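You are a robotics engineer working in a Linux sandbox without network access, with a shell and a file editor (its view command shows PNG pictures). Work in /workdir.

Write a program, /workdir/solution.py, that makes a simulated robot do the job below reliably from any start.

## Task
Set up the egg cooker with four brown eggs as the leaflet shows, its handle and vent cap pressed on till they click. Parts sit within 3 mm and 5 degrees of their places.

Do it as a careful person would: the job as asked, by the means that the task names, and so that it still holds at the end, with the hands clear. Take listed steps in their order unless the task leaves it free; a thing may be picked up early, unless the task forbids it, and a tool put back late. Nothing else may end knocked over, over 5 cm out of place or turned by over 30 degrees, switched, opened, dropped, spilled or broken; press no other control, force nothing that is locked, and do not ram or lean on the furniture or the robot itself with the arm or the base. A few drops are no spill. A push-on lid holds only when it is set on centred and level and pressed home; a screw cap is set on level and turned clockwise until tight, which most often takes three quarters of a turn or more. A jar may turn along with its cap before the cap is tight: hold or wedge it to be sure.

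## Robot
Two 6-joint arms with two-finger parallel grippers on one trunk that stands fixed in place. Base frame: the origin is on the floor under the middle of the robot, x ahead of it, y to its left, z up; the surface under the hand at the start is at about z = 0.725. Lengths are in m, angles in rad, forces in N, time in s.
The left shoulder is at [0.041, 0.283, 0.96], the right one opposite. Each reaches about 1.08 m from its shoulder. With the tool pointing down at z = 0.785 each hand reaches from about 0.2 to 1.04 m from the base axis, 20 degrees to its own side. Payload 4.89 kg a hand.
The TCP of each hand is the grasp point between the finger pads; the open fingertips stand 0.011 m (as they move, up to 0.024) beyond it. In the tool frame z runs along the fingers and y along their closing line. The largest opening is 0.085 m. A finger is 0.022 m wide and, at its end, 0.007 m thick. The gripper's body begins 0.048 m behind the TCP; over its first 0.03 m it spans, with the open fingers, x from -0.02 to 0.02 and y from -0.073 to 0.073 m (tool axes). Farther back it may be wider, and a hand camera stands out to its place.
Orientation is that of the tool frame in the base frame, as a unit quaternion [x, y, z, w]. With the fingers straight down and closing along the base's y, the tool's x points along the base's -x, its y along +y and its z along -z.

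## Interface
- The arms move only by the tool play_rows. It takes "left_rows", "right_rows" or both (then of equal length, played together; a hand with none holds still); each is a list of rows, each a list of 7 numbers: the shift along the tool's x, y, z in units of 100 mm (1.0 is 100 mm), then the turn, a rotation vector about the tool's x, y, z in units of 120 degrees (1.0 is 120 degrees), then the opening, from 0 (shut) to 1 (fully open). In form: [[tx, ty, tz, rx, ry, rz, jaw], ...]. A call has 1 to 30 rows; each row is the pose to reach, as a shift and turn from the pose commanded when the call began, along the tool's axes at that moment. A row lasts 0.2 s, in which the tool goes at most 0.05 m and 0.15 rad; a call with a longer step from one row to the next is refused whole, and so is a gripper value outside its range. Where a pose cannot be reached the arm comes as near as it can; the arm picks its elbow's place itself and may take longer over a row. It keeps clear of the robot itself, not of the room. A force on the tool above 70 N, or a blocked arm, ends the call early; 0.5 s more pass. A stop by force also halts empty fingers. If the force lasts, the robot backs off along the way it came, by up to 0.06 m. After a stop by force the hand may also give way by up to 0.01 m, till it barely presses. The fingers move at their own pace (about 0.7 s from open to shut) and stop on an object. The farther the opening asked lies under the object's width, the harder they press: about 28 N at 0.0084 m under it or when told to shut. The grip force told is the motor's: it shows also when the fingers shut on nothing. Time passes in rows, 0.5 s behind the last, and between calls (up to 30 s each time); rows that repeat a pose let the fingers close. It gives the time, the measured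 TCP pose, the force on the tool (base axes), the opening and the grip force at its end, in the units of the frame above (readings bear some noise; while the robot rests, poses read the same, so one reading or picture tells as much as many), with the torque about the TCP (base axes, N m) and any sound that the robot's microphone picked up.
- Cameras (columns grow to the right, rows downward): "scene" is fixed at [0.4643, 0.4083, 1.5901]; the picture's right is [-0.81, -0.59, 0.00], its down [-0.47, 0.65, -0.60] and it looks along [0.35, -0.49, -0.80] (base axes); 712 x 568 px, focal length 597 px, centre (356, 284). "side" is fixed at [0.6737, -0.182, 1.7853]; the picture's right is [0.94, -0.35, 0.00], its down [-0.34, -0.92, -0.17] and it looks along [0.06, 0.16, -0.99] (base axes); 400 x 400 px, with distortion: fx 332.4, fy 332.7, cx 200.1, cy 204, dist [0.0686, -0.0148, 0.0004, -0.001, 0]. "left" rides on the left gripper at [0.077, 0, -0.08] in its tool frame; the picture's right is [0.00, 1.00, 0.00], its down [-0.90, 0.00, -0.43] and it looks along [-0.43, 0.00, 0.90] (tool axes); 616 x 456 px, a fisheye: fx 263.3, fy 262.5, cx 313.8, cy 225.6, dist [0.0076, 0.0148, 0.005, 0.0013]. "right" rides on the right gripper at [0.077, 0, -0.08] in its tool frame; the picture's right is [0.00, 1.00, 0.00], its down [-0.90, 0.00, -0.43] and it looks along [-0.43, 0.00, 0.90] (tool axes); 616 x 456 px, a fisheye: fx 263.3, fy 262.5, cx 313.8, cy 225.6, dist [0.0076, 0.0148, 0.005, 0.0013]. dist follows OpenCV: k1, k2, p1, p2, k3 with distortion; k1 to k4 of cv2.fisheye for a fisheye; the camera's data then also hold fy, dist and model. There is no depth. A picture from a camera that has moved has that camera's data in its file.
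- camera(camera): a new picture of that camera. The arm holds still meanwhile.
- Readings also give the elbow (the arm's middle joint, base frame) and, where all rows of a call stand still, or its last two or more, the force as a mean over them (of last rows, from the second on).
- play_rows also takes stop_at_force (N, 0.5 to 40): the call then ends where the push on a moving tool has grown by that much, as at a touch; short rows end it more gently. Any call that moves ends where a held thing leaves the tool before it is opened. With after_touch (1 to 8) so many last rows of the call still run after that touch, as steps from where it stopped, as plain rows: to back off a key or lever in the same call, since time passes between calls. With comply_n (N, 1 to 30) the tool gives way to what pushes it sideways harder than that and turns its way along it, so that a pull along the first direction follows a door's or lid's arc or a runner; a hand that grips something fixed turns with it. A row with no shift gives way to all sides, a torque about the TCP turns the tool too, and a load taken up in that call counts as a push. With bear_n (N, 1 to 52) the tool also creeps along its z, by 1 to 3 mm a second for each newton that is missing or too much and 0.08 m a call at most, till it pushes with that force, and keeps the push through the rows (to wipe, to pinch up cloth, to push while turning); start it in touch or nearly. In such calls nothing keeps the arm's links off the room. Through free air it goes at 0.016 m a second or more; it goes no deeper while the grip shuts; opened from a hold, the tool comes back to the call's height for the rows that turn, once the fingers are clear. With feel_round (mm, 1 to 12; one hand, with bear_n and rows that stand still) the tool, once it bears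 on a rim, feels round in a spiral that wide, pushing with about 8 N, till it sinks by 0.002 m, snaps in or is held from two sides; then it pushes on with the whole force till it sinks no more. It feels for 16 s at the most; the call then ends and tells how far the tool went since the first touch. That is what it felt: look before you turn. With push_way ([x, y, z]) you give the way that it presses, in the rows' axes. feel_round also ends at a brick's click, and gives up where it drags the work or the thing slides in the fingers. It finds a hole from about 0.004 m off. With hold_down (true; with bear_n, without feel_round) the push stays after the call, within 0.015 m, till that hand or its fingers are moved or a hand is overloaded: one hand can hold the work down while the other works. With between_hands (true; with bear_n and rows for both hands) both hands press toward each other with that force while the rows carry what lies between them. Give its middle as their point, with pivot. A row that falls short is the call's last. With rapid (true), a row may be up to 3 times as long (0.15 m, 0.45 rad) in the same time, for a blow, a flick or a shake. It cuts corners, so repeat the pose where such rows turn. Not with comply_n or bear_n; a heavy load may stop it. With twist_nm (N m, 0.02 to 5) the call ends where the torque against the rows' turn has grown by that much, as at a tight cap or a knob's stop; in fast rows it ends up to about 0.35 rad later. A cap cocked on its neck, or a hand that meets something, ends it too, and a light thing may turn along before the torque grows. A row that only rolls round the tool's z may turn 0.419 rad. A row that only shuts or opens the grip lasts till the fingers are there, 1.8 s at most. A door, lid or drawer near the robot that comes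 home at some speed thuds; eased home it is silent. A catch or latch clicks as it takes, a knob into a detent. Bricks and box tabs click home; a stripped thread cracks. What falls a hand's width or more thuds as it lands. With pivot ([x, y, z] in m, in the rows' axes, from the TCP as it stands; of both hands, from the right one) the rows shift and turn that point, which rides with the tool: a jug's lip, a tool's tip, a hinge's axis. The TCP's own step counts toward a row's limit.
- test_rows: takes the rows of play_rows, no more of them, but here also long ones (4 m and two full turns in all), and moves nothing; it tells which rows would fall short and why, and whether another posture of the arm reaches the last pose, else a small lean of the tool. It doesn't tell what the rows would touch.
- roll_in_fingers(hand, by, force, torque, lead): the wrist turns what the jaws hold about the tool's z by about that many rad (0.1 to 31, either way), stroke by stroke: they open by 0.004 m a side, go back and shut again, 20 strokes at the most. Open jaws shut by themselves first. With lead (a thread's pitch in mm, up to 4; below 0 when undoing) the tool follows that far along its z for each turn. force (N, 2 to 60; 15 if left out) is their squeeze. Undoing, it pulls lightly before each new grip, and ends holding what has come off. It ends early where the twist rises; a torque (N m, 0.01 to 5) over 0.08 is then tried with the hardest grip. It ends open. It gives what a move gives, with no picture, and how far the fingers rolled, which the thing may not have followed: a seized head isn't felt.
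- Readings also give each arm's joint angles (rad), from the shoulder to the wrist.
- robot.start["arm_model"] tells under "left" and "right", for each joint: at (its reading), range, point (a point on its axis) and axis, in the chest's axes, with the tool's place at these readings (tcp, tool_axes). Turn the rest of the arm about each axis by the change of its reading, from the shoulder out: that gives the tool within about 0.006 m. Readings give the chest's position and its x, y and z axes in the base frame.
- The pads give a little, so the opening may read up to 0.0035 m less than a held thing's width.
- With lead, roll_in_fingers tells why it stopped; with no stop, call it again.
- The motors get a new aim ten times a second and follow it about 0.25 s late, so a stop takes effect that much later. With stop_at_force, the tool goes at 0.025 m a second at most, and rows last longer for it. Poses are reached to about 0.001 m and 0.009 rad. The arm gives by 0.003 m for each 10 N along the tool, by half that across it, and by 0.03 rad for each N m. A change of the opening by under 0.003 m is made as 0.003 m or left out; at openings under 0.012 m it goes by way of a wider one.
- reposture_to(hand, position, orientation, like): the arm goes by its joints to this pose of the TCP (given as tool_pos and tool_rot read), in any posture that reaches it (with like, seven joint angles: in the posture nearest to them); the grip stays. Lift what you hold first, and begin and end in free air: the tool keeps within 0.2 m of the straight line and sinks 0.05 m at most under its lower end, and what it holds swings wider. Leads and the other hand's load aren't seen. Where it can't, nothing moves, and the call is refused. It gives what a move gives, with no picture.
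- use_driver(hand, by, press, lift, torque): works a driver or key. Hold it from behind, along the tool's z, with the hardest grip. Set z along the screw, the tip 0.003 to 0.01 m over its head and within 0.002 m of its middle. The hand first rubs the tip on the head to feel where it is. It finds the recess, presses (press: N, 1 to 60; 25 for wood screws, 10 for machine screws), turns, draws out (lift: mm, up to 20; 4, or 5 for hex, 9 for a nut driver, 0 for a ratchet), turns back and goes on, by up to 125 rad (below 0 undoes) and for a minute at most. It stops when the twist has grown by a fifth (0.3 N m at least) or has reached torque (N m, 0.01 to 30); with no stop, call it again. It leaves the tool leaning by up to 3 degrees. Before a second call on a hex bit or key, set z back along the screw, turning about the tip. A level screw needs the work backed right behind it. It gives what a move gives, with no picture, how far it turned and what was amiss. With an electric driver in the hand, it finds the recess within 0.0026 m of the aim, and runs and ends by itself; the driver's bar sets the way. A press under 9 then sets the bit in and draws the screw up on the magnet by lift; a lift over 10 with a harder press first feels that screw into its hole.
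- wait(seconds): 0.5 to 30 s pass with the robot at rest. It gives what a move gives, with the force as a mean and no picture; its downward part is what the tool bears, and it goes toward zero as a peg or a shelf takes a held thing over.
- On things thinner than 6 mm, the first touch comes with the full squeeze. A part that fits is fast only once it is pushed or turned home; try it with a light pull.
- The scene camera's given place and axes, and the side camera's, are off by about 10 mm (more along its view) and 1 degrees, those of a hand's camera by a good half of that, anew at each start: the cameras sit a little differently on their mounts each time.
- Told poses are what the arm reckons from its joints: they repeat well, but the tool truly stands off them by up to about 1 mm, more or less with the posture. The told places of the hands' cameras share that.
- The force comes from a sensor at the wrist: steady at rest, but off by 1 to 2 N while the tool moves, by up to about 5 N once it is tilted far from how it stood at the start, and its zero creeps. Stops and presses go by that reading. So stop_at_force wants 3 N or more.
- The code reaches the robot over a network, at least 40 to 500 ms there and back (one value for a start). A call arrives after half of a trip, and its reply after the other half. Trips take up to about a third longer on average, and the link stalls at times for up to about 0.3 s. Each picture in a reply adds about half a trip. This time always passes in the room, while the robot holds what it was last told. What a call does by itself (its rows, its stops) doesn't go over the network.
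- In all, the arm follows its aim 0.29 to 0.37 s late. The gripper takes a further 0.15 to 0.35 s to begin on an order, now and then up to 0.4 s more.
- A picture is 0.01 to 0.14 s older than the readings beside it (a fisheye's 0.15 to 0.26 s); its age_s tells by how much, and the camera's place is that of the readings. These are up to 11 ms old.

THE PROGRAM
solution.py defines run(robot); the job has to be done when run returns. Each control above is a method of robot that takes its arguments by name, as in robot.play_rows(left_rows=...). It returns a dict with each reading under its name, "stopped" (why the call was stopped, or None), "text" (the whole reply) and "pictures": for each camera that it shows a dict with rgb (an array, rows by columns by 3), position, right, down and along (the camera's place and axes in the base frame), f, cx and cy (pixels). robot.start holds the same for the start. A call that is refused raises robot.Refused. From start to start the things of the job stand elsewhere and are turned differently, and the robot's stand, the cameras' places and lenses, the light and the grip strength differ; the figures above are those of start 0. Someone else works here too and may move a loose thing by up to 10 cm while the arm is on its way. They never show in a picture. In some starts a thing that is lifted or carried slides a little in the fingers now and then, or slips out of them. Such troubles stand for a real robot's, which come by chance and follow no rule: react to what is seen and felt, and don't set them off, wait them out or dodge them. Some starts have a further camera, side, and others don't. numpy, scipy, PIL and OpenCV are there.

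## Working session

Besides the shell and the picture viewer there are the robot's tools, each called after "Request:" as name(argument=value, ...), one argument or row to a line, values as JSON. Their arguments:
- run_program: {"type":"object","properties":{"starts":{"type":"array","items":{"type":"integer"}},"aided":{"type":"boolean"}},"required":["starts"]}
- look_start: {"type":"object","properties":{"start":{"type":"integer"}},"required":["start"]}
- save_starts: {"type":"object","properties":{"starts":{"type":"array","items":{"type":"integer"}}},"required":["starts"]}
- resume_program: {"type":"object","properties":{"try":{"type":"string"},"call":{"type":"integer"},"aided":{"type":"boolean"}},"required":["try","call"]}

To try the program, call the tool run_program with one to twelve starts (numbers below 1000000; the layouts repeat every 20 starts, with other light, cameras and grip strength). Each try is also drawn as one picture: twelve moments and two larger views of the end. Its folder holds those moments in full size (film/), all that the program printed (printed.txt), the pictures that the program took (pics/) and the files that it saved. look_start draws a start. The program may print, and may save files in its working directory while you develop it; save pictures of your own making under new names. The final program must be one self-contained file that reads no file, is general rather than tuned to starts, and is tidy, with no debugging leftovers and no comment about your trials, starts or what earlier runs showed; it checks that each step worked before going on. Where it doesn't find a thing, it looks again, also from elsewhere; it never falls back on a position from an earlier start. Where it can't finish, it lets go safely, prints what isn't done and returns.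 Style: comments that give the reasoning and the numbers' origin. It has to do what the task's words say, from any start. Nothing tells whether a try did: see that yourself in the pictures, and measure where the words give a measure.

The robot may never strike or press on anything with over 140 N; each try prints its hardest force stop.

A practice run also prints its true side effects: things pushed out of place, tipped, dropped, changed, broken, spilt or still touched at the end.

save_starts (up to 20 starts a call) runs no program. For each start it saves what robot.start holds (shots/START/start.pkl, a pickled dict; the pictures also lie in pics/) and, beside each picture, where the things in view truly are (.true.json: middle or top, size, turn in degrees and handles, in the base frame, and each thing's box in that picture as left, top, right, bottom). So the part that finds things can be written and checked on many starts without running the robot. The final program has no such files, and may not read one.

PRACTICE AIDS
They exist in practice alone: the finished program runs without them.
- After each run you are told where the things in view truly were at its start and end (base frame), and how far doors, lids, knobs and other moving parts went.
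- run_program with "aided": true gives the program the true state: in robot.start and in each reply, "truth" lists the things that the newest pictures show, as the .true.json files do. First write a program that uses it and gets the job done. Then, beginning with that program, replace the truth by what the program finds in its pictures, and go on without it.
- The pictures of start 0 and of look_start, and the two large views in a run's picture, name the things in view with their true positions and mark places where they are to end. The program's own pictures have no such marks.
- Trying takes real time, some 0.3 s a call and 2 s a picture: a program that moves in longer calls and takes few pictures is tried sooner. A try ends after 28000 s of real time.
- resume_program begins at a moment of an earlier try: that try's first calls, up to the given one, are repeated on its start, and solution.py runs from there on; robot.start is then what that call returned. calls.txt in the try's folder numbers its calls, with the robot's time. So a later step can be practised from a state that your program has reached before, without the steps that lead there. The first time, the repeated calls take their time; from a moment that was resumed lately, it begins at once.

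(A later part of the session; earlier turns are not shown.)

```bash
cd /workdir; sed -n 1,420p src/d_job.py
```

```text
# ---------------------------------------------------------------- the parts

TABLE = 0.725  # from the task's text
BOARD = TABLE + 8 * MM  # the prep boards' top
RACK_SEAT, LID_SEAT = 50 * MM, 56 * MM  # the base's two ledges, over its foot
HANDLE_SEAT, EGG_SEAT = 14 * MM, 5.4 * MM  # the feet of handle and egg, over the rack's foot
CAP_SEAT = 98 * MM  # the cap's foot, over the lid's foot
CUP_RING = 44.5 * MM  # the cups lie on this circle, midway between the rows of dots
EGG_PIVOT = 21 * MM  # an egg rocks in its conical cup about this point of its axis
PATCH = (0.19, 0.22)  # half the size of the patch of table that is searched in one picture
TOPPLED = 30 * DEG  # a part that leans more than this has fallen over

# Priors for the fits: deviations of three shifts and three turns.
STANDING = np.array([3 * MM, 3 * MM, 0.3 * MM, 1e-4, 1e-4, 1e-4])
ANY_HEIGHT = np.array([3 * MM, 3 * MM, 5 * MM, 1e-4, 1e-4, 1e-4])
LEANING = np.array([3 * MM, 3 * MM, 3 * MM, 6 * DEG, 6 * DEG, 1e-4])
LYING = np.array([4 * MM, 4 * MM, 8 * MM, 12 * DEG, 12 * DEG, 12 * DEG])
IN_CUP = np.array([0.5 * MM, 0.5 * MM, 0.8 * MM, 8 * DEG, 8 * DEG, 1e-4])
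IN_FINGERS = np.array([3 * MM, 0.6 * MM, 3 * MM, 1 * DEG, 5 * DEG, 1e-4])  # in tool axes: the pads fix y and the roll
ANY_YAW = np.array([0, 0, 0, 0, 0, 10 * DEG])
AROUND = np.array([0, 60, -60, 120, -120]) * DEG  # directions to choose from, the handiest first
LEANING_ROOM = 0.04  # a leaning hand's camera hangs up to this much lower than its load
SLIDES = ((0, 0), (0, -1), (0, 1), (1, 0), (-1, 0), (0, -2), (0, 2))  # where to try a lost fit again, in 5 mm (x, z)

# Where a part is tried in turn if it meets the rim: the fits have 1 to 1.5 mm of play, so the tries lie 1.4 mm apart.
PROBES = [[np.zeros(3)], [np.zeros(3)] + [1.4 * MM * heading(k * 60 * DEG) for k in (0, 3, 1, 4, 2, 5)],
          [2.7 * MM * heading(k * 30 * DEG) for k in (0, 6, 3, 9, 1, 7, 4, 10, 2, 8, 5, 11)], [np.zeros(3)]]


@dataclass
class Grasp:
    tool: Pose
    middle: float  # the height over the part's foot that comes between the pads
    width: float
    opening: float


@dataclass(eq=False)
class Part:
    """How a part is recognised and handled."""
    shape: Shape
    rests: float  # z of its foot where it is laid out
    grip: float  # the TCP's height over the foot, with the fingertips 2 to 3 mm clear of what is below
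    middle: float  # the height over its foot at which the pads hold it
    width: float
    opening: float
    entry: float  # at this height over its seat it is still clear of the rim that takes it
    caught: float  # a touch higher than this over its seat is on that rim
    score: float  # least value of scan; clutter mostly stays below it
    support: float = 0.0  # least support of an outline fit, likewise
    shift_error: float = 0.0  # a fit of the part in the fingers can be off by this much
    lean_error: float = 2 * DEG
    squeeze: float = 0.085  # the fingers are told to shut this much under its width
    falls: tuple = ()  # the tilts, in degrees, at which it comes to rest when it has fallen over
    propped: tuple = ()  # tilts at which it may lean in a holder or on the base's rim

    @property
    def name(self):
        return self.shape.name

    def resting(self, point, tilt, towards=0.0):
        """Its pose on a board with its middle over point, when its top leans by tilt towards an azimuth."""
        R = turn(tilt * heading(towards + np.pi / 2))
        pose = Pose([*point[:2], 0] - self.middle * R[:, 2], R)
        return pose.shifted(((BOARD if tilt else self.rests) + self.shape.extent(pose, -UP).max()) * UP)

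    def fallen(self, point, tilt, ways):
        """Its poses when it has fallen over there to one of its tilts, in so many directions."""
        return [self.resting(point, tilt * DEG, 2 * np.pi * k / ways) for k in range(1 if tilt == 180 else ways)]

    def grasp(self, pose, R):
        """How it is taken with the tool turned by R."""
        if pose.tilt < TOPPLED:
            return Grasp(Pose(pose.at(self.grip - 0.012) - 0.012 * R[:, 2], R), self.middle, self.width, self.opening)
        shape, middle, width, closing = self.shape, self.middle, self.width, R[:, 1]
        if abs(pose.axis @ closing) > 0.4:  # by its ends
            middle, width = shape.height / 2, shape.extent(pose, closing).max() + shape.extent(pose, -closing).max()
        # The pads' last 22 mm square goes round the middle, but its lower corner stays 2 mm over the underside there.
        underside = -shape.extent(pose, -UP)[np.abs(shape.levels - middle) < 0.011].max()
        pads = pose.at(middle)
        pads[2] = max(pads[2], underside + 0.011 * (abs(R[2, 0]) + abs(R[2, 2])) + 0.002)
        return Grasp(Pose(pads - (finger_reach(width) - 0.011) * R[:, 2], R), middle, width, width + 0.014)


RACK_PART = Part(RACK, BOARD, grip=0.031, middle=0.012, width=0.018, opening=0.026, entry=0.018, caught=0.003,
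                 score=0.35, propped=(12, 25))
HANDLE_PART = Part(HANDLE, BOARD + 0.002, grip=0.074, middle=0.06, width=0.019, opening=0.04, entry=0.015,
                   caught=0.006, score=0.36, support=0.55, shift_error=0.0015, falls=(87,))
# An egg is squeezed by 4 mm only: about half the gripper's force.
EGG_PART = Part(EGG, BOARD + 0.0053, grip=0.044, middle=0.035, width=0.0415, opening=0.056, entry=0.014, caught=0.003,
                score=0.4, support=0.62, shift_error=0.0016, lean_error=7 * DEG, squeeze=0.0045, falls=(84,),
                propped=(20, 50, 130, 160))
LID_PART = Part(LID, BOARD, grip=0.116, middle=0.094, width=0.0248, opening=0.05, entry=0.013, caught=0.0045,
                score=0.3, support=0.58, shift_error=0.0018, propped=(11, 23))
CAP_PART = Part(CAP, BOARD, grip=0.0335, middle=0.015, width=0.032, opening=0.05, entry=0.014, caught=0.004,
                score=0.4, support=0.4, falls=(44, 90, 180))


def see(part, views, guess, spread, axes=np.eye(3), others=()):
    """A part's pose near guess, or None if the pictures don't show it there."""
    if part is RACK_PART:
        return fit_dots(views[-1], match_dots(views[-1], guess, 0.015, 5), spread + ANY_YAW)
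    fit = fit_outline(views, part.shape, guess, spread, part.middle, others, axes)
    if part is LID_PART:  # the wall's two faces are easily mistaken for each other, so nearby places are tried too
        nudges = 0.7 * np.r_[(axes * spread[:3]).T, -(axes * spread[:3]).T]
        fit = max([fit] + [fit_outline(views, LID, fit.pose.shifted(nudge), spread, part.middle, others, axes, (1.5, 1))
                           for nudge in nudges], key=lambda trial: trial.support)
    if fit.support < part.support or fit.seen < 0.35:
        return None
    # The cap's outline looks much the same upside down, and from the side it doesn't tell the distance. Its vents do.
    if part is CAP_PART and guess.tilt < TOPPLED:
        return fit_dots(views[-1], match_vents(views[-1], fit.pose), spread + ANY_YAW)
    return fit.pose


def see_standing(part, views, guess):
    """The fit of a part that stands, perhaps leaning a little, within 15 mm of guess; or None."""
    for rough, _ in scan(views[-1], part.shape, guess, (0.015, 0.015), 2):
        pose = see(part, views[-1:], rough, ANY_HEIGHT)
        pose = pose and see(part, views, pose, LEANING)
        if pose and pose.tilt < part.lean_error:
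            pose = see(part, views, Pose(pose.at(part.middle) - part.middle * UP), ANY_HEIGHT)
        if pose:
            return replace(fit_outline(views, part.shape, pose, STANDING, windows=(1,)), pose=pose)
    return None


def see_fallen(part, views, point):
    """The best fit of a part that has fallen within 45 mm of point, or None."""
    fits = []
    for tilt in part.falls + part.propped:
        hits = [scan(views[1], part.shape, guess, (0.045, 0.045), 1)[0] for guess in part.fallen(point, tilt, 24)]
        best = np.argsort([-score for _, score in hits])[:3]
        for k in np.union1d(best, (best + 12) % len(hits)):  # the two ends look much alike, so both ways are tried
            pose = fit_outline(views[1:2], part.shape, hits[k][0], LYING / 2, part.middle, windows=(5, 3)).pose
            fits.append(fit_outline(views, part.shape, pose, LYING, part.middle, windows=(6, 4, 2, 1.2, 1)))
    fits = [fit for fit in fits if fit.support > 0.55 and fit.seen > 0.35 and (fit.pose.tilt > TOPPLED or part.propped)]
    return max(fits, key=lambda fit: fit.closeness, default=None)


def clearest_spot(view, middle):
    """The spot within 0.1 m of middle whose surroundings, 0.1 m across, show the fewest edges."""
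    ticks = np.arange(-0.15, 0.15, 2 * MM)
    grid = np.stack([*np.meshgrid(ticks, ticks), np.zeros((len(ticks),) * 2)], -1) + [*middle[:2], BOARD]
    flat = cv2.GaussianBlur(sample(view.log, view.project(grid)), (0, 0), 1)
    edges = np.where(view.sees(grid), np.sum(np.square(np.gradient(flat, axis=(0, 1))), (0, 3)), 0.01)
    edges = ndimage.uniform_filter(edges, 50)[25:-25, 25:-25]
    return grid[25:-25, 25:-25].reshape(-1, 3)[np.argmin(edges)]


def button_azimuth(view, base):
    """Where round the base's wall its green button is, or None. The wall is unrolled from the picture."""
    azimuths = bearing(view.camera.p - base.p) + np.arange(-60, 60.1, 0.5) * DEG
    wall = np.array([[base.p + 84 * MM * heading(a) + h * UP for a in azimuths] for h in np.arange(10, 31) * MM])
    green = greenness(sample(view.log, view.project(wall)))
    green = np.clip(green - np.median(green) - 0.08, 0, None) * view.sees(wall)
    column = green.sum(0)
    # The button is 16 mm wide: 11 degrees, or 22 columns.
    middle = int(np.argmax(ndimage.uniform_filter1d(column, 22)))
    near = slice(max(middle - 16, 0), middle + 17)
    if np.count_nonzero(green[:, near]) < 80 or not view.sees(wall[10, near]).all():
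        return None
    return float(np.average(azimuths[near], weights=np.count_nonzero(green[:, near], 0)))


# ---------------------------------------------------------------- the job

class Job:
    def __init__(self, robot):
        self.left, self.right = Hand(robot, 'left'), Hand(robot, 'right')
        self.seen = {}  # where each part was last seen in this run
        self.base = self.rack = self.lid = None  # the cooker as last seen
        self.button = None  # (azimuth, where the base stood when it was read)
        self.handle_in = False
        self.filled, self.doubted = set(), set()  # the cups with an egg in, and those of them that need another look
        self.misses = 0  # failed tries at taking a fallen part
        self.top = BOARD + LID.height  # of the tallest thing in the working area

    # ------------------------------------------------------------ getting about

    def go(self, hand, point, R, opening=None):
        """Takes an empty hand to a pose: up, across at a height clear of everything, and down under guard."""
        level = self.top + 0.036  # fingertips reach 24 mm beyond the TCP
        point = np.array(point, float)
        if apart(point, hand.aim.p) > 0.02:
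            hand.rise(level)
            if hand.aim.axis[2] > -0.9:  # a leaning hand's camera may hang lower than its fingers
                hand.move(R=pointing_down(hand.yaw))
            if point[2] < level:
                hand.move([*point[:2], level], R, opening)
        if point[2] >= level:
            hand.move(point, R, opening)
        elif hand.move(point, R, opening, step=0.01, guard=5):
            hand.move(hand.aim.p + 0.03 * UP)
            raise Setback('the hand touched something on its way down')

    def clearance(self, tool, opening):
        """The least distance of a hand in that pose from the tall things that are known, and of its body from the boards."""
        lid = self.lid or self.seen.get('lid')
        things = [(BASE, self.base)] + self.clutter() + [(LID, lid)] * (lid is not None)
        middles, radii = hand_spheres(tool, opening)
        distances = [shape.distance(pose, middles) for shape, pose in things]
        return np.min(distances + [np.where(radii > 0.014, middles[:, 2] - BOARD, 1)] - radii)

    def look_from(self, hand, point, yaw=0.0, opening=None):
        self.go(hand, hand.within_reach(point), pointing_down(yaw), opening)
        return hand.look()

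    def park(self, hand):
        """Back over the table's near edge, on the hand's own side, where the other arm has room."""
        point = hand.shoulder * [1, 0.8, 0] + [0.5, 0, TABLE + 0.25]
        if apart(point, hand.aim.p) > 0.02 or hand.aim.p[2] < point[2] - 0.02:
            self.go(hand, point, pointing_down())

    def take_turn(self, hand):
        self.park(self.right if hand is self.left else self.left)
        return hand

    def lookouts(self, hand, last):
        """Pictures to search in: from over the last sighting, then from all over the hand's half of the table."""
        if last is not None:
            yield self.look_from(hand, [*last.p[:2], TABLE + 0.2], 0, hand.FULL_OPENING)
        side = np.sign(hand.shoulder[1])
        for x, y, yaw in ((0.8, 0.22, 0), (0.8, 0.03, 0), (0.7, 0.35, -1.2), (0.68, 0.1, 1.2), (0.85, 0.38, 0)):
            yield self.look_from(hand, [x, side * y, TABLE + 0.23], side * yaw, hand.FULL_OPENING)

    @staticmethod
    def under(view):
        """The middle of the patch of table that a picture shows well."""
        return view.camera.p - 0.06 * view.tool.R[:, 0]

    def candidates(self, view, shape, height, least, count=4):
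        """Likely places of a part that stands upright at that height."""
        hits = scan(view, shape, Pose([*self.under(view)[:2], height]), PATCH, count)
        return [pose for pose, score in hits if score > least]

    def fallen_candidates(self, view, part):
        """Likely poses of a part that has fallen over, no two at the same place."""
        guesses = [guess for tilt in part.falls or part.propped for guess in part.fallen(self.under(view), tilt, 16)]
        hits = [hit for guess in guesses for hit in scan(view, part.shape, guess, PATCH, 6)]
        poses = []
        for pose, score in sorted(hits, key=lambda hit: -hit[1]):
            if score > part.score and all(apart(pose.at(part.middle), p.at(part.middle)) > 0.03 for p in poses):
                poses.append(pose)
        return poses

    # ------------------------------------------------------------ finding things

    def calibrate(self, hand, rack):
        """Finds how the hand's camera really sits (it is off by up to 15 mm), using the rack's dots."""
        views = [self.look_from(hand, rack.p + height * UP, yaw, hand.FULL_OPENING)
                 for yaw, height in ((0.9, 0.115), (-0.9, 0.1), (0, 0.085))]
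        result = calibrate(views, hand.told_mount, rack)
        if result is None:
            raise Setback("the camera's views of the rack don't agree")
        hand.mount, hand.calibrated = result[0], True
        return result[1]

    def find_rack(self, hand):
        """The pose of the rack outside the base. The second search takes in a rack that leans on something."""
        for thorough in (False, True):
            for view in self.lookouts(hand, self.seen.get('rack')):
                guesses = (self.fallen_candidates(view, RACK_PART)[:2] if thorough
                           else self.candidates(view, RACK, BOARD, RACK_PART.score, 2))
                for guess in guesses:
                    R = swing(UP, guess.axis) @ pointing_down()
                    self.go(hand, hand.within_reach(guess.at(0.115)), R)
                    close = hand.look()
                    if thorough:
                        guess = fit_outline([view, close], RACK, guess, 2 * LEANING, windows=(10, 6, 4, 2, 1)).pose
                    match = match_dots(close, guess, 0.1, 9)
                    if match is None:
                        continue
                    self.seen['rack'] = match[0]
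                    rack = (fit_dots(close, match, 2 * LEANING + ANY_YAW) if hand.calibrated
                            else self.calibrate(hand, match[0]))
                    if rack is not None:
                        self.seen['rack'] = rack
                        return rack
        raise Unfinished("the rack can't be found")

    def inspect(self, hand, part, guess):
        """A close look from several sides at a part thought to be near guess. Its pose, or None."""
        point, opening = guess.at(part.middle), part.opening + 0.02
        upright = guess if guess.tilt < TOPPLED else part.resting(point, 0)

        def look(yaw):
            tool = Pose(upright.at(part.grip) + 0.05 * UP, pointing_down(yaw))
            while self.clearance(tool, opening) < 0.005:
                tool = tool.shifted(0.01 * UP)
            return self.look_from(hand, tool.p, yaw, opening)

        aside = 0.8 * np.sign(hand.shoulder[1])
        views = [look(aside), look(0)]
        fits = [see_standing(part, views, upright)]
        doubtful = fits[0] is None or fits[0].support < part.support + 0.22 or fits[0].pose.tilt > part.lean_error
        if part.falls and doubtful:
            fits.append(see_fallen(part, views + [look(-aside)], point))
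        best = max(filter(None, fits), key=lambda fit: fit.closeness, default=None)
        return best and best.pose

    def find(self, hand, part):
        """The pose of a part that is outside the cooker. The second search takes in parts that have fallen over."""
        for thorough in (False, True):
            for view in self.lookouts(hand, self.seen.get(part.name)):
                guesses = list(filter(self.is_loose, self.candidates(view, part.shape, part.rests, part.score, 8)))[:4]
                if thorough:
                    guesses = list(filter(self.is_loose, self.fallen_candidates(view, part)))[:2] + guesses
                for guess in guesses:
                    pose = self.inspect(hand, part, guess)
                    # A fallen egg waits till last: then the tray is empty, and its cup faces the robot.
                    waits = part is EGG_PART and not thorough and len(self.filled) < 3
                    if pose and self.is_loose(pose) and not (waits and pose.tilt > TOPPLED):
                        self.seen[part.name] = pose
                        return pose
        raise Unfinished(f"the {part.name} can't be found")

    def is_loose(self, pose):
        return apart(pose.at(0.015), self.base.p) > BASE.radius

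    def clutter(self, near=None):
        """What stands in the cooker and can hide an egg; with near, also the cup that an egg there would stand in."""
        things = [(EGG, Pose(self.cup(k)[0])) for k in self.filled]
        if self.handle_in:
            things.append((HANDLE, Pose(self.rack.at(HANDLE_SEAT))))
            things += [(CUP, Pose(self.cup(k)[0])) for k in range(4) if near and apart(near.p, self.cup(k)[0]) < 0.015]
        return things

    def see_base(self, view, shape=BASE_RIM, others=(), search=False):
        """Updates the base's place from a picture. False if it isn't in view where expected (or, searching, at all)."""
        # Before its calibration a camera is off by up to 15 mm, in height too.
        spread, windows = (STANDING, (5, 3, 2, 1.2, 1)) if view.calibrated else (ANY_HEIGHT * 3, (14, 9, 5, 3, 2, 1))
        for guess in self.candidates(view, shape, TABLE, 0.2, 3) if search else [self.base]:
            fit = fit_outline([view], shape, guess, spread, others=others, windows=windows)
            if fit.support > 0.6 and fit.seen > 0.35:
                self.base = Pose([*fit.pose.p[:2], TABLE])
                return True
        return False

    def find_base(self, hand, shape):
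        if self.base and self.see_base(self.look_from(hand, self.base.p + 0.16 * UP, 0, hand.FULL_OPENING), shape):
            return
        for view in self.lookouts(hand, self.base):
            for guess in self.candidates(view, shape, TABLE, 0.3, 2):
                if self.see_base(self.look_from(hand, guess.p + 0.16 * UP), shape, search=True):
                    return
        raise Unfinished("the cooker's base can't be found")

    def read_button(self, hand):
        """The direction of the base's front, which the leaflet shows in line with a row of the rack's dots."""
        if self.button and apart(self.button[1].p, self.base.p) < 2.5 * MM:
            return self.button[0]
        for yaw in (0, 55 * DEG, -55 * DEG):
            # The button stands out from the wall, so it reads true only from straight in front.
            for _ in range(3):
                view = self.look_from(hand, self.base.p - 0.12 * heading(yaw) + 0.15 * UP, yaw, hand.FULL_OPENING)
                azimuth = button_azimuth(view, self.base) if self.see_base(view) else None
                if azimuth is None:
                    break
                if abs(wrap(azimuth + np.pi - yaw)) < 4 * DEG:
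                    self.button = azimuth, self.base
                    return azimuth
                yaw = wrap(azimuth + np.pi)
        raise Setback("the base's button isn't to be seen")

    def see_rack(self, view, reach=0.015):
        """Updates the pose of the rack in the base from a picture. False if too few of its dots show."""
        guess = self.rack or self.base.shifted(RACK_SEAT * UP)
        level = Pose([*guess.p[:2], TABLE + RACK_SEAT], turn(UP * guess.yaw))
        match = match_dots(view, level, reach, 5 if reach < 0.02 else 8)
        # With few dots in sight, height and tilt can't be told from the place, so they are taken as known.
        many = match is not None and len(match[1]) >= 10
        rack = fit_dots(view, match, (LEANING if many else STANDING) + ANY_YAW)
        if rack is None:
            return False
        if apart(rack.p, self.base.p) > 4 * MM:
            self.base = Pose([*rack.p[:2], TABLE])
        self.rack = rack
        return True

    def find_cooker(self, hand):
        """Looks down on the base with the rack in it. False if the rack isn't there."""
        for attempt in range(2):
            view = self.look_from(hand, [*self.base.p[:2], max(TABLE + 0.17, self.top + 0.036)], 0, hand.FULL_OPENING)
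            if self.see_rack(view) and self.see_base(view):
                return True
            if attempt == 0:
                self.find_base(hand, BASE_RIM)
        return False

    # ------------------------------------------------------------ picking up and setting down

    def take(self, hand, part, lift):
        """Finds a loose part and lifts it to z = lift, held so that the hand can stand it upright."""
        for _ in range(4):
            pose = self.find(hand, part)
            if pose.tilt < TOPPLED:
                return self.pick(hand, part, pose, 0, lift)
            print(f'The {part.name} has fallen over.')
            self.find_cooker(hand)
            spot = self.survey(hand)
            self.pick_fallen(hand, part, pose, lift + LEANING_ROOM)
            if -TOPPLED < hand.load.lean < 66 * DEG:  # leaning farther, the wrist would meet the table
                return hand.move(R=pointing_down(hand.yaw / 2))
            self.lay_down(hand, spot)
        raise Setback(f"the {part.name} can't be stood upright")

    def survey(self, hand):
        """Looks over the hand's side of the table. Notes where the lid stands, and gives a free spot."""
        middle = hand.shoulder * [1, 0.7, 0] + [0.7, 0, TABLE + 0.27]
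        view = self.look_from(hand, middle + [0.03, 0, 0], 0, hand.FULL_OPENING)
        for lid in filter(self.is_loose, self.candidates(view, LID, BOARD, LID_PART.score, 1)):
            self.seen['lid'] = lid
        return clearest_spot(view, middle)

    def pick(self, hand, part, pose, yaw, lift):
        """Takes a standing part, last seen at pose, and lifts its foot to z = lift."""
        axis = pose.axis if pose.tilt > 1.2 * DEG else UP
```

```bash
cd /workdir; sed -n 420,820p src/d_job.py
```

```text
        axis = pose.axis if pose.tilt > 1.2 * DEG else UP
        for lean in np.arange(0, 25, 8) * DEG:  # leaning the fingers outward gains reach
            R = swing(UP, axis) @ pointing_down(yaw, lean)
            if hand.can_reach(Pose([*pose.p[:2], lift + part.grip], R)):
                break
        else:
            raise Unfinished(f'the {part.name} is out of reach')
        self.close_in(hand, part, pose, R)
        hand.move(hand.aim.p + 0.02 * axis, step=0.005)  # straight out of its holder first
        self.lift(hand, lift + part.shape.radius * np.sin(pose.tilt))  # its lower edge has to clear things too

    def pick_fallen(self, hand, part, pose, lift):
        """Takes a fallen part across its axis, with the hand leaning towards its top as far as there is room.

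        Close to a wall there is room for the fingers only along that wall, however the part lies.
        """
        ways = [bearing(pose.axis)] if pose.tilt < 160 * DEG else AROUND
        turns = [pointing_down(way, -lean * DEG) for lean in (45, 30, 15, 0) for way in ways]
        turns += [pointing_down(ways[0] + skew * DEG) for skew in (180, 90, -90, 45, -45, 135, -135)]
        grasps = sorted((part.grasp(pose, R) for R in turns),
                        key=lambda grasp: -min(self.clearance(grasp.tool, grasp.opening), 0.002))
        self.misses += 1  # a grasp that has failed goes to the back of the row
        for grasp in np.roll(grasps, 1 - self.misses):
            if hand.can_reach(Pose([*grasp.tool.p[:2], lift + 0.03], grasp.tool.R), grasp.tool):
                self.close_in(hand, part, pose, grasp.tool.R)
                self.misses = 0
                return self.lift(hand, lift)
        raise Unfinished(f'the {part.name} is out of reach')

    def lay_down(self, hand, spot):
        """Lays a fallen part on a free spot, as near upright as it will lie, and turned so that it is easy to take."""
        part, held = hand.load.part, hand.load.held
        for tilt, yaw in product([*np.radians(part.falls), hand.load.home.tilt], AROUND):
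            axis = pointing_down(yaw) @ held.axis
            pose = part.resting(spot, tilt, bearing(axis))
            R = swing(axis, pose.axis) @ pointing_down(yaw)
            tools = Pose(pose.p - R @ held.p, R), part.grasp(pose, pointing_down(bearing(axis), -45 * DEG)).tool
            if all(abs(tool_yaw(tool.R)) < 150 * DEG and self.clearance(tool, part.opening) > 0.001
                   and hand.can_reach(Pose([*tool.p[:2], hand.aim.p[2]], tool.R), tool) for tool in tools):
                break
        else:
            raise Setback(f'there is no room to turn the {part.name}')
        place = tools[0].p
        hand.move([*place[:2], hand.aim.p[2]], R, step=0.03)
        if hand.move(place + 0.012 * UP, step=0.01, guard=4) or not hand.move(place - 0.014 * UP, step=0.002, guard=3.5):
            raise Setback(f"the {part.name} didn't come down on the table")
        self.seen[part.name] = hand.carried
        self.release(hand, 0.04)

    def close_in(self, hand, part, pose, R):
        """Brings the open fingers round a part and grips it."""
        standing, grasp = pose.tilt < TOPPLED, part.grasp(pose, R)
        self.go(hand, grasp.tool.at(-0.036), R, grasp.opening)
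        # The part may be moved at any time, so it is checked from just before it and again with the fingers round it.
        for first in (True, False):
            again = see(part, [hand.look()], pose, STANDING + (not standing) * ANY_YAW / 5, others=self.clutter(pose))
            if again is None or apart(again.p, pose.p) > 5 * MM:
                raise Setback(f'the {part.name} is no longer where it was seen')
            pose = self.seen[part.name] = again
            point = part.grasp(pose, R).tool.p
            if (first or apart(point, hand.tool.p) > 1.5 * MM) and hand.move(point, step=0.005, guard=4):
                # Beside a fallen part a fingertip may well meet the ground or a board's edge just short of the goal.
                if standing or np.linalg.norm(point - hand.tool.p) > 8 * MM:
                    raise Setback(f'a finger touched something beside the {part.name}')
                hand.move(hand.aim.p + 2 * MM * UP)
                break
        self.grip(hand, part, pose)

    @staticmethod
    def grip(hand, part, pose):
        grasp = part.grasp(pose, hand.aim.R)
        hand.set_fingers(max(grasp.width - part.squeeze, 0))
        if abs(hand.gap - grasp.width) > 2.8 * MM:
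            raise Setback(f'the fingers shut at {hand.gap / MM:.0f} mm, which is not the width of the {part.name}')
        held = hand.tool.inverse() @ pose
        held = held.shifted([0, -held.at(grasp.middle)[1], 0])  # the fingers centre what they shut on
        hand.load, hand.clicked = Load(part, held, hand.gap, hand.tool @ held), False

    @staticmethod
    def lift(hand, height):
        hand.rise(height + hand.tool.p[2] - hand.carried.p[2], step=0.012)

    def check_hold(self, hand):
        """Takes a picture, and updates from it the pose of the held part, which may have slid. Gives the picture.

        A change within the error of the fit is ignored: the place where the part was gripped is known better.
        """
        view, part, others = hand.look(), hand.load.part, self.clutter()
        guess = view.tool @ hand.load.held
        if part is RACK_PART:
            pose = see(part, [view], guess, LEANING)
        else:
            starts = (guess.shifted(view.tool.R @ [x, 0, z] * 5 * MM) for x, z in SLIDES)
            pose = next(filter(None, (see(part, [view], at, IN_FINGERS, view.tool.R, others) for at in starts)), None)
            if pose and np.arccos(min(pose.axis @ guess.axis, 1)) < part.lean_error:
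                slid = guess.shifted(pose.at(part.middle) - guess.at(part.middle))
                pose = see(part, [view], slid, IN_FINGERS * [1, 1, 1, 0.01, 0.01, 1], view.tool.R, others) or slid
                if np.linalg.norm(pose.p - guess.p) < part.shift_error:
                    pose = None
        if pose:
            hand.load.held = view.tool.inverse() @ pose
        return view

    def set_down(self, hand, target, refresh):
        """Carries the held part to its place and lowers it till it touches there.

        target() gives the place of its foot and the tool's yaw; refresh(view) updates what that rests on and is
        False if the picture doesn't show it.
        """
        part, carry = hand.load.part, hand.carried.p[2]
        blind = hand.load.lean > 20 * DEG  # a leaning hand may not see the place; it has been looked at just before

        def over(height):
            place, yaw = target()
            R = pointing_down(yaw)
            R = swing(R @ hand.load.held.axis, UP) @ R
            return np.r_[place[:2], height] - R @ hand.load.held.p, R

        def goes_in(offset):
            """A light touch, so that nothing is dragged along. True if the part gets down to its seat."""
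            point, R = over(seat + part.entry - 3 * MM)
            hand.rise(point[2])
            hand.move(point + offset, R)
            touched = hand.move(over(seat - 5 * MM)[0] + offset, step=0.002, guard=3.5)
            self.check_hold(hand)
            return (touched or hand.clicked) and hand.carried.p[2] < seat + part.caught

        for offsets in PROBES:
            for _ in range(4):
                aimed = over(carry)
                hand.move(*aimed, step=0.03)
                if not refresh(self.check_hold(hand)) and not blind:
                    self.search_while_holding(hand)
                elif apart(over(carry)[0], aimed[0]) < 0.01:
                    break
            else:
                raise Setback(f"the {part.name}'s place isn't to be seen")
            before, seat = target()[0], target()[0][2]
            if apart(over(carry)[0], hand.aim.p) > 2 * MM:
                hand.move(*over(carry))
            if not hand.move(*over(seat + part.entry), step=0.01, guard=4):
                refresh(self.check_hold(hand))  # from this close the load may hide its place: then the last look counts
                if apart(target()[0], before) < 3 * MM and any(map(goes_in, offsets)):
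                    return
            if hand.clicked:  # it is fast, so it must not be lifted
                return
            self.lift(hand, carry)
        raise Setback(f"the {part.name} doesn't go into its place")

    def search_while_holding(self, hand):
        """Looks for a base that was moved, from places where the load doesn't hide it."""
        side, shape = np.sign(hand.shoulder[1]), hand.load.part.shape
        for shift in ([0, 0, 0], [0.02, 0.14 * side, 0], [-0.1, 0.05 * side, 0]):
            if any(shift):
                hand.move(hand.within_reach(np.r_[(self.base.p + shift)[:2], hand.aim.p[2]]), step=0.03)
            view, old = hand.look(), self.base
            if self.see_base(view, others=[(shape, hand.carried)] * (shape is not LID), search=True):
                self.rack = self.rack and self.rack.shifted(self.base.p - old.p)
                return

    def press_home(self, hand, seat):
        """Presses straight down, harder each time, till the click is heard. Push fits take 6 to 30 N."""
        for force in (14, 22, 30, 36):
            if not hand.clicked:
                hand.press(force)
        if not hand.clicked:
            self.check_hold(hand)
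            if hand.carried.p[2] > seat + hand.load.part.caught:
                raise Setback(f"the {hand.load.part.name} didn't click")
            print(f'No click was heard, but the {hand.load.part.name} is down on its seat.')

    @staticmethod
    def release(hand, clearance):
        part = hand.load.part
        hand.let_go(hand.load.gap + min(part.opening - part.width, 0.012))
        hand.move(hand.aim.p - clearance * hand.aim.R[:, 2], step=0.015)

    def free_hands(self):
        """After a setback: sets down what a hand still holds where it was taken from, opens, and lifts clear."""
        for hand in (self.left, self.right):
            if hand.load and not hand.clicked:
                with suppress(Setback):
                    home = hand.load.home @ hand.load.held.inverse()
                    self.lift(hand, self.top + 0.006 + LEANING_ROOM * (hand.load.home.tilt > TOPPLED))
                    hand.move([*home.p[:2], hand.aim.p[2]], home.R, step=0.03)
                    hand.move(home.p - 0.005 * UP, step=0.005, guard=4)
            if hand.load or hand.aim.p[2] < self.top + 0.035:
                with suppress(Setback):
                    hand.let_go(max(hand.opening, hand.gap + 0.01))
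                    hand.rise(self.top + 0.036, step=0.015)

    # ------------------------------------------------------------ the leaflet's steps

    def draw_base_in(self):
        """Slides the base towards the robot, no farther than it takes for the left hand to reach the farthest cup."""
        reach = 0.905 - CUP_RING - 5 * MM  # fingers down, an arm reaches 0.905 m at the height eggs are carried
        shoulder = self.left.shoulder
        for _ in range(4):
            self.find_base(self.take_turn(self.left), BASE)
            if apart(self.base.p, shoulder) < reach + 8 * MM:
                return
            x, y = self.base.p[:2]
            goal = shoulder[0] + np.sqrt(max(reach ** 2 - (y - shoulder[1]) ** 2, 0.3))
            # Shut fingers go inside, 8 mm over the heating plate, and meet the near wall 62 mm from the middle.
            inside = np.array([x - 0.035, y, TABLE + 0.072])
            hand = self.left if apart(inside, shoulder) < 0.905 else self.take_turn(self.right)
            self.go(hand, inside, pointing_down(), 0)
            hand.move([goal - 0.062, y, inside[2]], step=0.005, guard=15)
            hand.move(hand.aim.p + [0.015, 0, 0.005])
            self.base = Pose([hand.aim.p[0] + 0.047, y, TABLE])
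        raise Setback("the base doesn't come within reach")

    def rack_errors(self, hand):
        """How far the rack in the base is off: sideways, in height, in tilt and in turn."""
        front = self.read_button(hand)
        return (apart(self.rack.p, self.base.p), abs(self.rack.p[2] - TABLE - RACK_SEAT), self.rack.tilt,
                abs(wrap(self.rack.yaw - front, np.pi / 2)))

    def put_rack(self, attempt):
        hand = self.take_turn(self.left)
        # About half of what the task allows at first, so that the eggs have room too; later, what it allows.
        limits = (1.8 * MM, 1.5 * MM, 1.5 * DEG, 2.2 * DEG) if attempt < 3 else (2.7 * MM, 2 * MM, 2 * DEG, 4.5 * DEG)
        if attempt and self.base and self.find_cooker(hand):
            if np.all(np.array(self.rack_errors(hand)) < limits):
                return
            rack, lift = self.rack, TABLE + RACK_SEAT + RACK_PART.entry + 0.004
        else:
            self.rack = None
            rack, lift = self.find_rack(hand), TABLE + 0.082  # 11 mm over the eggs in their tray
            self.draw_base_in()
        front = self.read_button(hand)

        def target():
            if apart(self.base.p, hand.shoulder) > 0.9:
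                raise Setback('the base has been moved out of reach')
            return self.base.at(RACK_SEAT), wrap(front - (Pose(UP, pointing_down()) @ hand.load.held).yaw, np.pi / 2)

        # The fingers close along a row of dots: only there is room for them between the cups.
        self.pick(hand, RACK_PART, rack, wrap(rack.yaw, np.pi / 2), lift)
        self.set_down(hand, target, lambda view: self.see_base(view, others=[(RACK, hand.carried)]))
        self.rack = hand.carried
        self.release(hand, 0.04)
        if not self.find_cooker(hand):
            raise Setback("the rack isn't in the base")
        if np.any(np.array(self.rack_errors(hand)) > limits):
            raise Setback('the rack is off its place')

    def put_handle(self, attempt):
        hand = self.take_turn(self.right)
        if not hand.calibrated:
            if attempt:
                self.find_base(hand, BASE_RIM)
            view = self.look_from(hand, self.base.p + 0.17 * UP, 0, hand.FULL_OPENING)
            match = match_dots(view, Pose(self.base.at(RACK_SEAT), self.rack.R), 0.12, 9)
            if match is None:
                raise Setback("the rack isn't to be seen")
            self.rack = self.calibrate(hand, match[0])
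            self.base = Pose([*self.rack.p[:2], TABLE])
        self.take(hand, HANDLE_PART, self.top + 0.006)
        self.set_down(hand, lambda: (self.rack.at(HANDLE_SEAT), 0), lambda view: self.see_rack(view, 0.03))
        self.press_home(hand, TABLE + RACK_SEAT + HANDLE_SEAT)
        self.handle_in, self.top = True, TABLE + RACK_SEAT + HANDLE_SEAT + HANDLE.height
        self.release(hand, 0.04)

    def cup(self, k):
        """Foot of the egg in cup k, and the tool's yaw there: the fingers close round the rack, clear of the handle."""
        azimuth = wrap(self.rack.yaw, np.pi / 2) + (-45, 45, -135, 135)[k] * DEG
        return self.rack.p + CUP_RING * heading(azimuth) + EGG_SEAT * UP, wrap(azimuth, np.pi)

    def see_egg(self, hand, k):
        """The pose of the egg in cup k, from three slanting views that show its lean; None if there is no egg."""
        views, places = [], []
        for yaw in (-80 * DEG, 0, 80 * DEG)[::1 if hand.yaw < 0 else -1]:
            point = [*(self.cup(k)[0] - 0.035 * heading(yaw))[:2], self.top + 0.036]
            views.append(self.look_from(hand, point, yaw, hand.FULL_OPENING))
            self.see_rack(views[-1])
            places.append(self.cup(k)[0])
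        upright = Pose(np.mean(places, 0))  # 1 mm of error in the cup's place would read as 4 degrees of lean
        fit = fit_outline(views, EGG, upright, IN_CUP, EGG_PIVOT, self.clutter(upright), windows=(8, 5, 3, 2, 1.2, 1))
        return fit.pose if fit.support > 0.6 else None

    def put_egg(self, k, attempt):
        hand = self.take_turn(self.left)
        self.filled.discard(k)
        if attempt:  # whatever went wrong may have disturbed the other eggs
            self.doubted |= self.filled
        if (k == 0 or attempt) and not self.find_cooker(hand):
            raise Setback("the rack isn't to be seen")
        limit = (3 if attempt < 6 else 4.5) * DEG  # the lean is read to about 1.5 degrees
        egg = self.see_egg(hand, k) if attempt or k in self.doubted else None
        if egg is None:
            self.take(hand, EGG_PART, self.top + 0.006)
        elif egg.tilt > limit:
            self.pick(hand, EGG_PART, egg, self.cup(k)[1], self.cup(k)[0][2] + 0.03)
        if hand.load:
            self.set_down(hand, lambda: self.cup(k), self.see_rack)
            self.release(hand, 0.05)
            egg = self.see_egg(hand, k)
            if egg is None or egg.tilt > limit:
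                raise Setback("the egg doesn't stand upright in its cup")
        self.filled.add(k)
        self.doubted.discard(k)

    def check_eggs(self, attempt):
        while self.doubted:
            self.put_egg(min(self.doubted), 0)

    def true_up_rack(self, attempt):
        """The rack has 1.7 mm of play, and handle and eggs nudge it. So it is slid to the middle by its handle."""
        hand = self.take_turn(self.right)
        for _ in range(2):
            if not self.find_cooker(hand):
                raise Setback("the rack isn't to be seen")
            shift = (self.base.p - self.rack.p) * [1, 1, 0]
            twist = wrap(self.read_button(hand) - self.rack.yaw, np.pi / 2)
            if np.linalg.norm(shift) < 1.2 * MM and abs(twist) < 2.2 * DEG:
                return
            handle = Pose(self.rack.at(HANDLE_SEAT))
            self.go(hand, handle.at(HANDLE_PART.grip + 0.005), pointing_down(self.cup(0)[1] + 45 * DEG), 0.03)
            self.grip(hand, HANDLE_PART, handle)
            hand.clicked = True  # it is fast, so it must not be lifted
            hand.move(hand.aim.p + shift, turn(UP * twist) @ hand.aim.R)
            self.release(hand, 0.04)

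    def lid_is_down(self, hand):
        """Touches the lid's neck with shut fingers: a lid caught on the rim stands 4 mm or more too high."""
        level = TABLE + LID_SEAT + LID.height + finger_reach(0)
        self.go(hand, [*self.lid.p[:2], level + 0.012], pointing_down(), 0)
        touched = hand.move([*self.lid.p[:2], level - 0.005], step=0.002, guard=3.5)
        error = hand.tool.p[2] - level
        hand.rise(level + 0.015)
        if not touched:
            raise Setback("the lid isn't on the base")
        return error < 2 * MM

    def put_lid(self, attempt):
        hand = self.take_turn(self.right)
        lid = self.lid and self.inspect(hand, LID_PART, self.lid)
        lid = lid or self.find(hand, LID_PART)
        self.pick(hand, LID_PART, lid, 0, TABLE + RACK_SEAT + HANDLE_SEAT + HANDLE.height + 0.008)
        self.set_down(hand, lambda: (self.base.at(LID_SEAT), 0), self.see_base)
        self.lid, self.top = hand.carried, TABLE + LID_SEAT + LID.height
        self.release(hand, 0.03)
        if not self.lid_is_down(hand):
            raise Setback('the lid is caught on the rim')

    def put_cap(self, attempt):
        hand = self.take_turn(self.right)
        # The lid has about 1 mm of play in the base; the fingers' last place on its neck tells which way it lies.
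        offset = (self.lid.p - self.base.p) * [1, 1, 0]
        neck = unit(offset) * min(np.linalg.norm(offset) / 2, MM) + (LID_SEAT + CAP_SEAT) * UP
        carry = TABLE + LID_SEAT + LID.height + 0.012

        def look():
            view = self.look_from(hand, [*self.base.p[:2], carry + 0.055], 0, hand.FULL_OPENING)
            self.see_base(view)
            return view

        on_neck = attempt and see_standing(CAP_PART, [look()], Pose(self.base.p + neck + 4 * MM * UP))
        if on_neck:
            self.pick(hand, CAP_PART, on_neck.pose, 0, carry)
        else:
            self.take(hand, CAP_PART, carry)
        self.set_down(hand, lambda: (self.base.p + neck, 0),
                      lambda view: self.see_base(view, others=[(CAP, hand.carried)]))
        self.press_home(hand, TABLE + LID_SEAT + CAP_SEAT)
        self.top = TABLE + LID_SEAT + CAP_SEAT + CAP.height
        self.release(hand, 0.04)
        cap = see(CAP_PART, [look()], Pose(self.base.p + neck), LEANING)
        if cap is None or np.linalg.norm(cap.p - self.base.at(LID_SEAT + CAP_SEAT)) > 3 * MM:
            raise (Unfinished if hand.clicked else Setback)("the cap doesn't look to be in its place")

    def carry_out(self, name, step):
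        for attempt in range(8):
            try:
                return step(attempt)
            except Setback as setback:
                print(f'{name}: {setback}')
                self.free_hands()
        raise Unfinished('too many setbacks')

    def run(self):
        steps = [('rack into the base', self.put_rack), ('handle into the rack', self.put_handle),
                 *((f'egg {k + 1} into its cup', partial(self.put_egg, k)) for k in range(4)),
                 ('eggs checked', self.check_eggs), ('rack centred', self.true_up_rack),
                 ('lid onto the base', self.put_lid), ('vent cap onto the lid', self.put_cap)]
        try:
            while steps:
                self.carry_out(*steps[0])
                steps.pop(0)
            print('The egg cooker is set up.')
        except Unfinished as reason:
            print(f'Stopped: {reason}. Not done: ' + ', '.join(name for name, _ in steps))
            self.free_hands()
        for hand in (self.left, self.right):
            with suppress(Setback):
                self.park(hand)


def run(robot):
    Job(robot).run()
```

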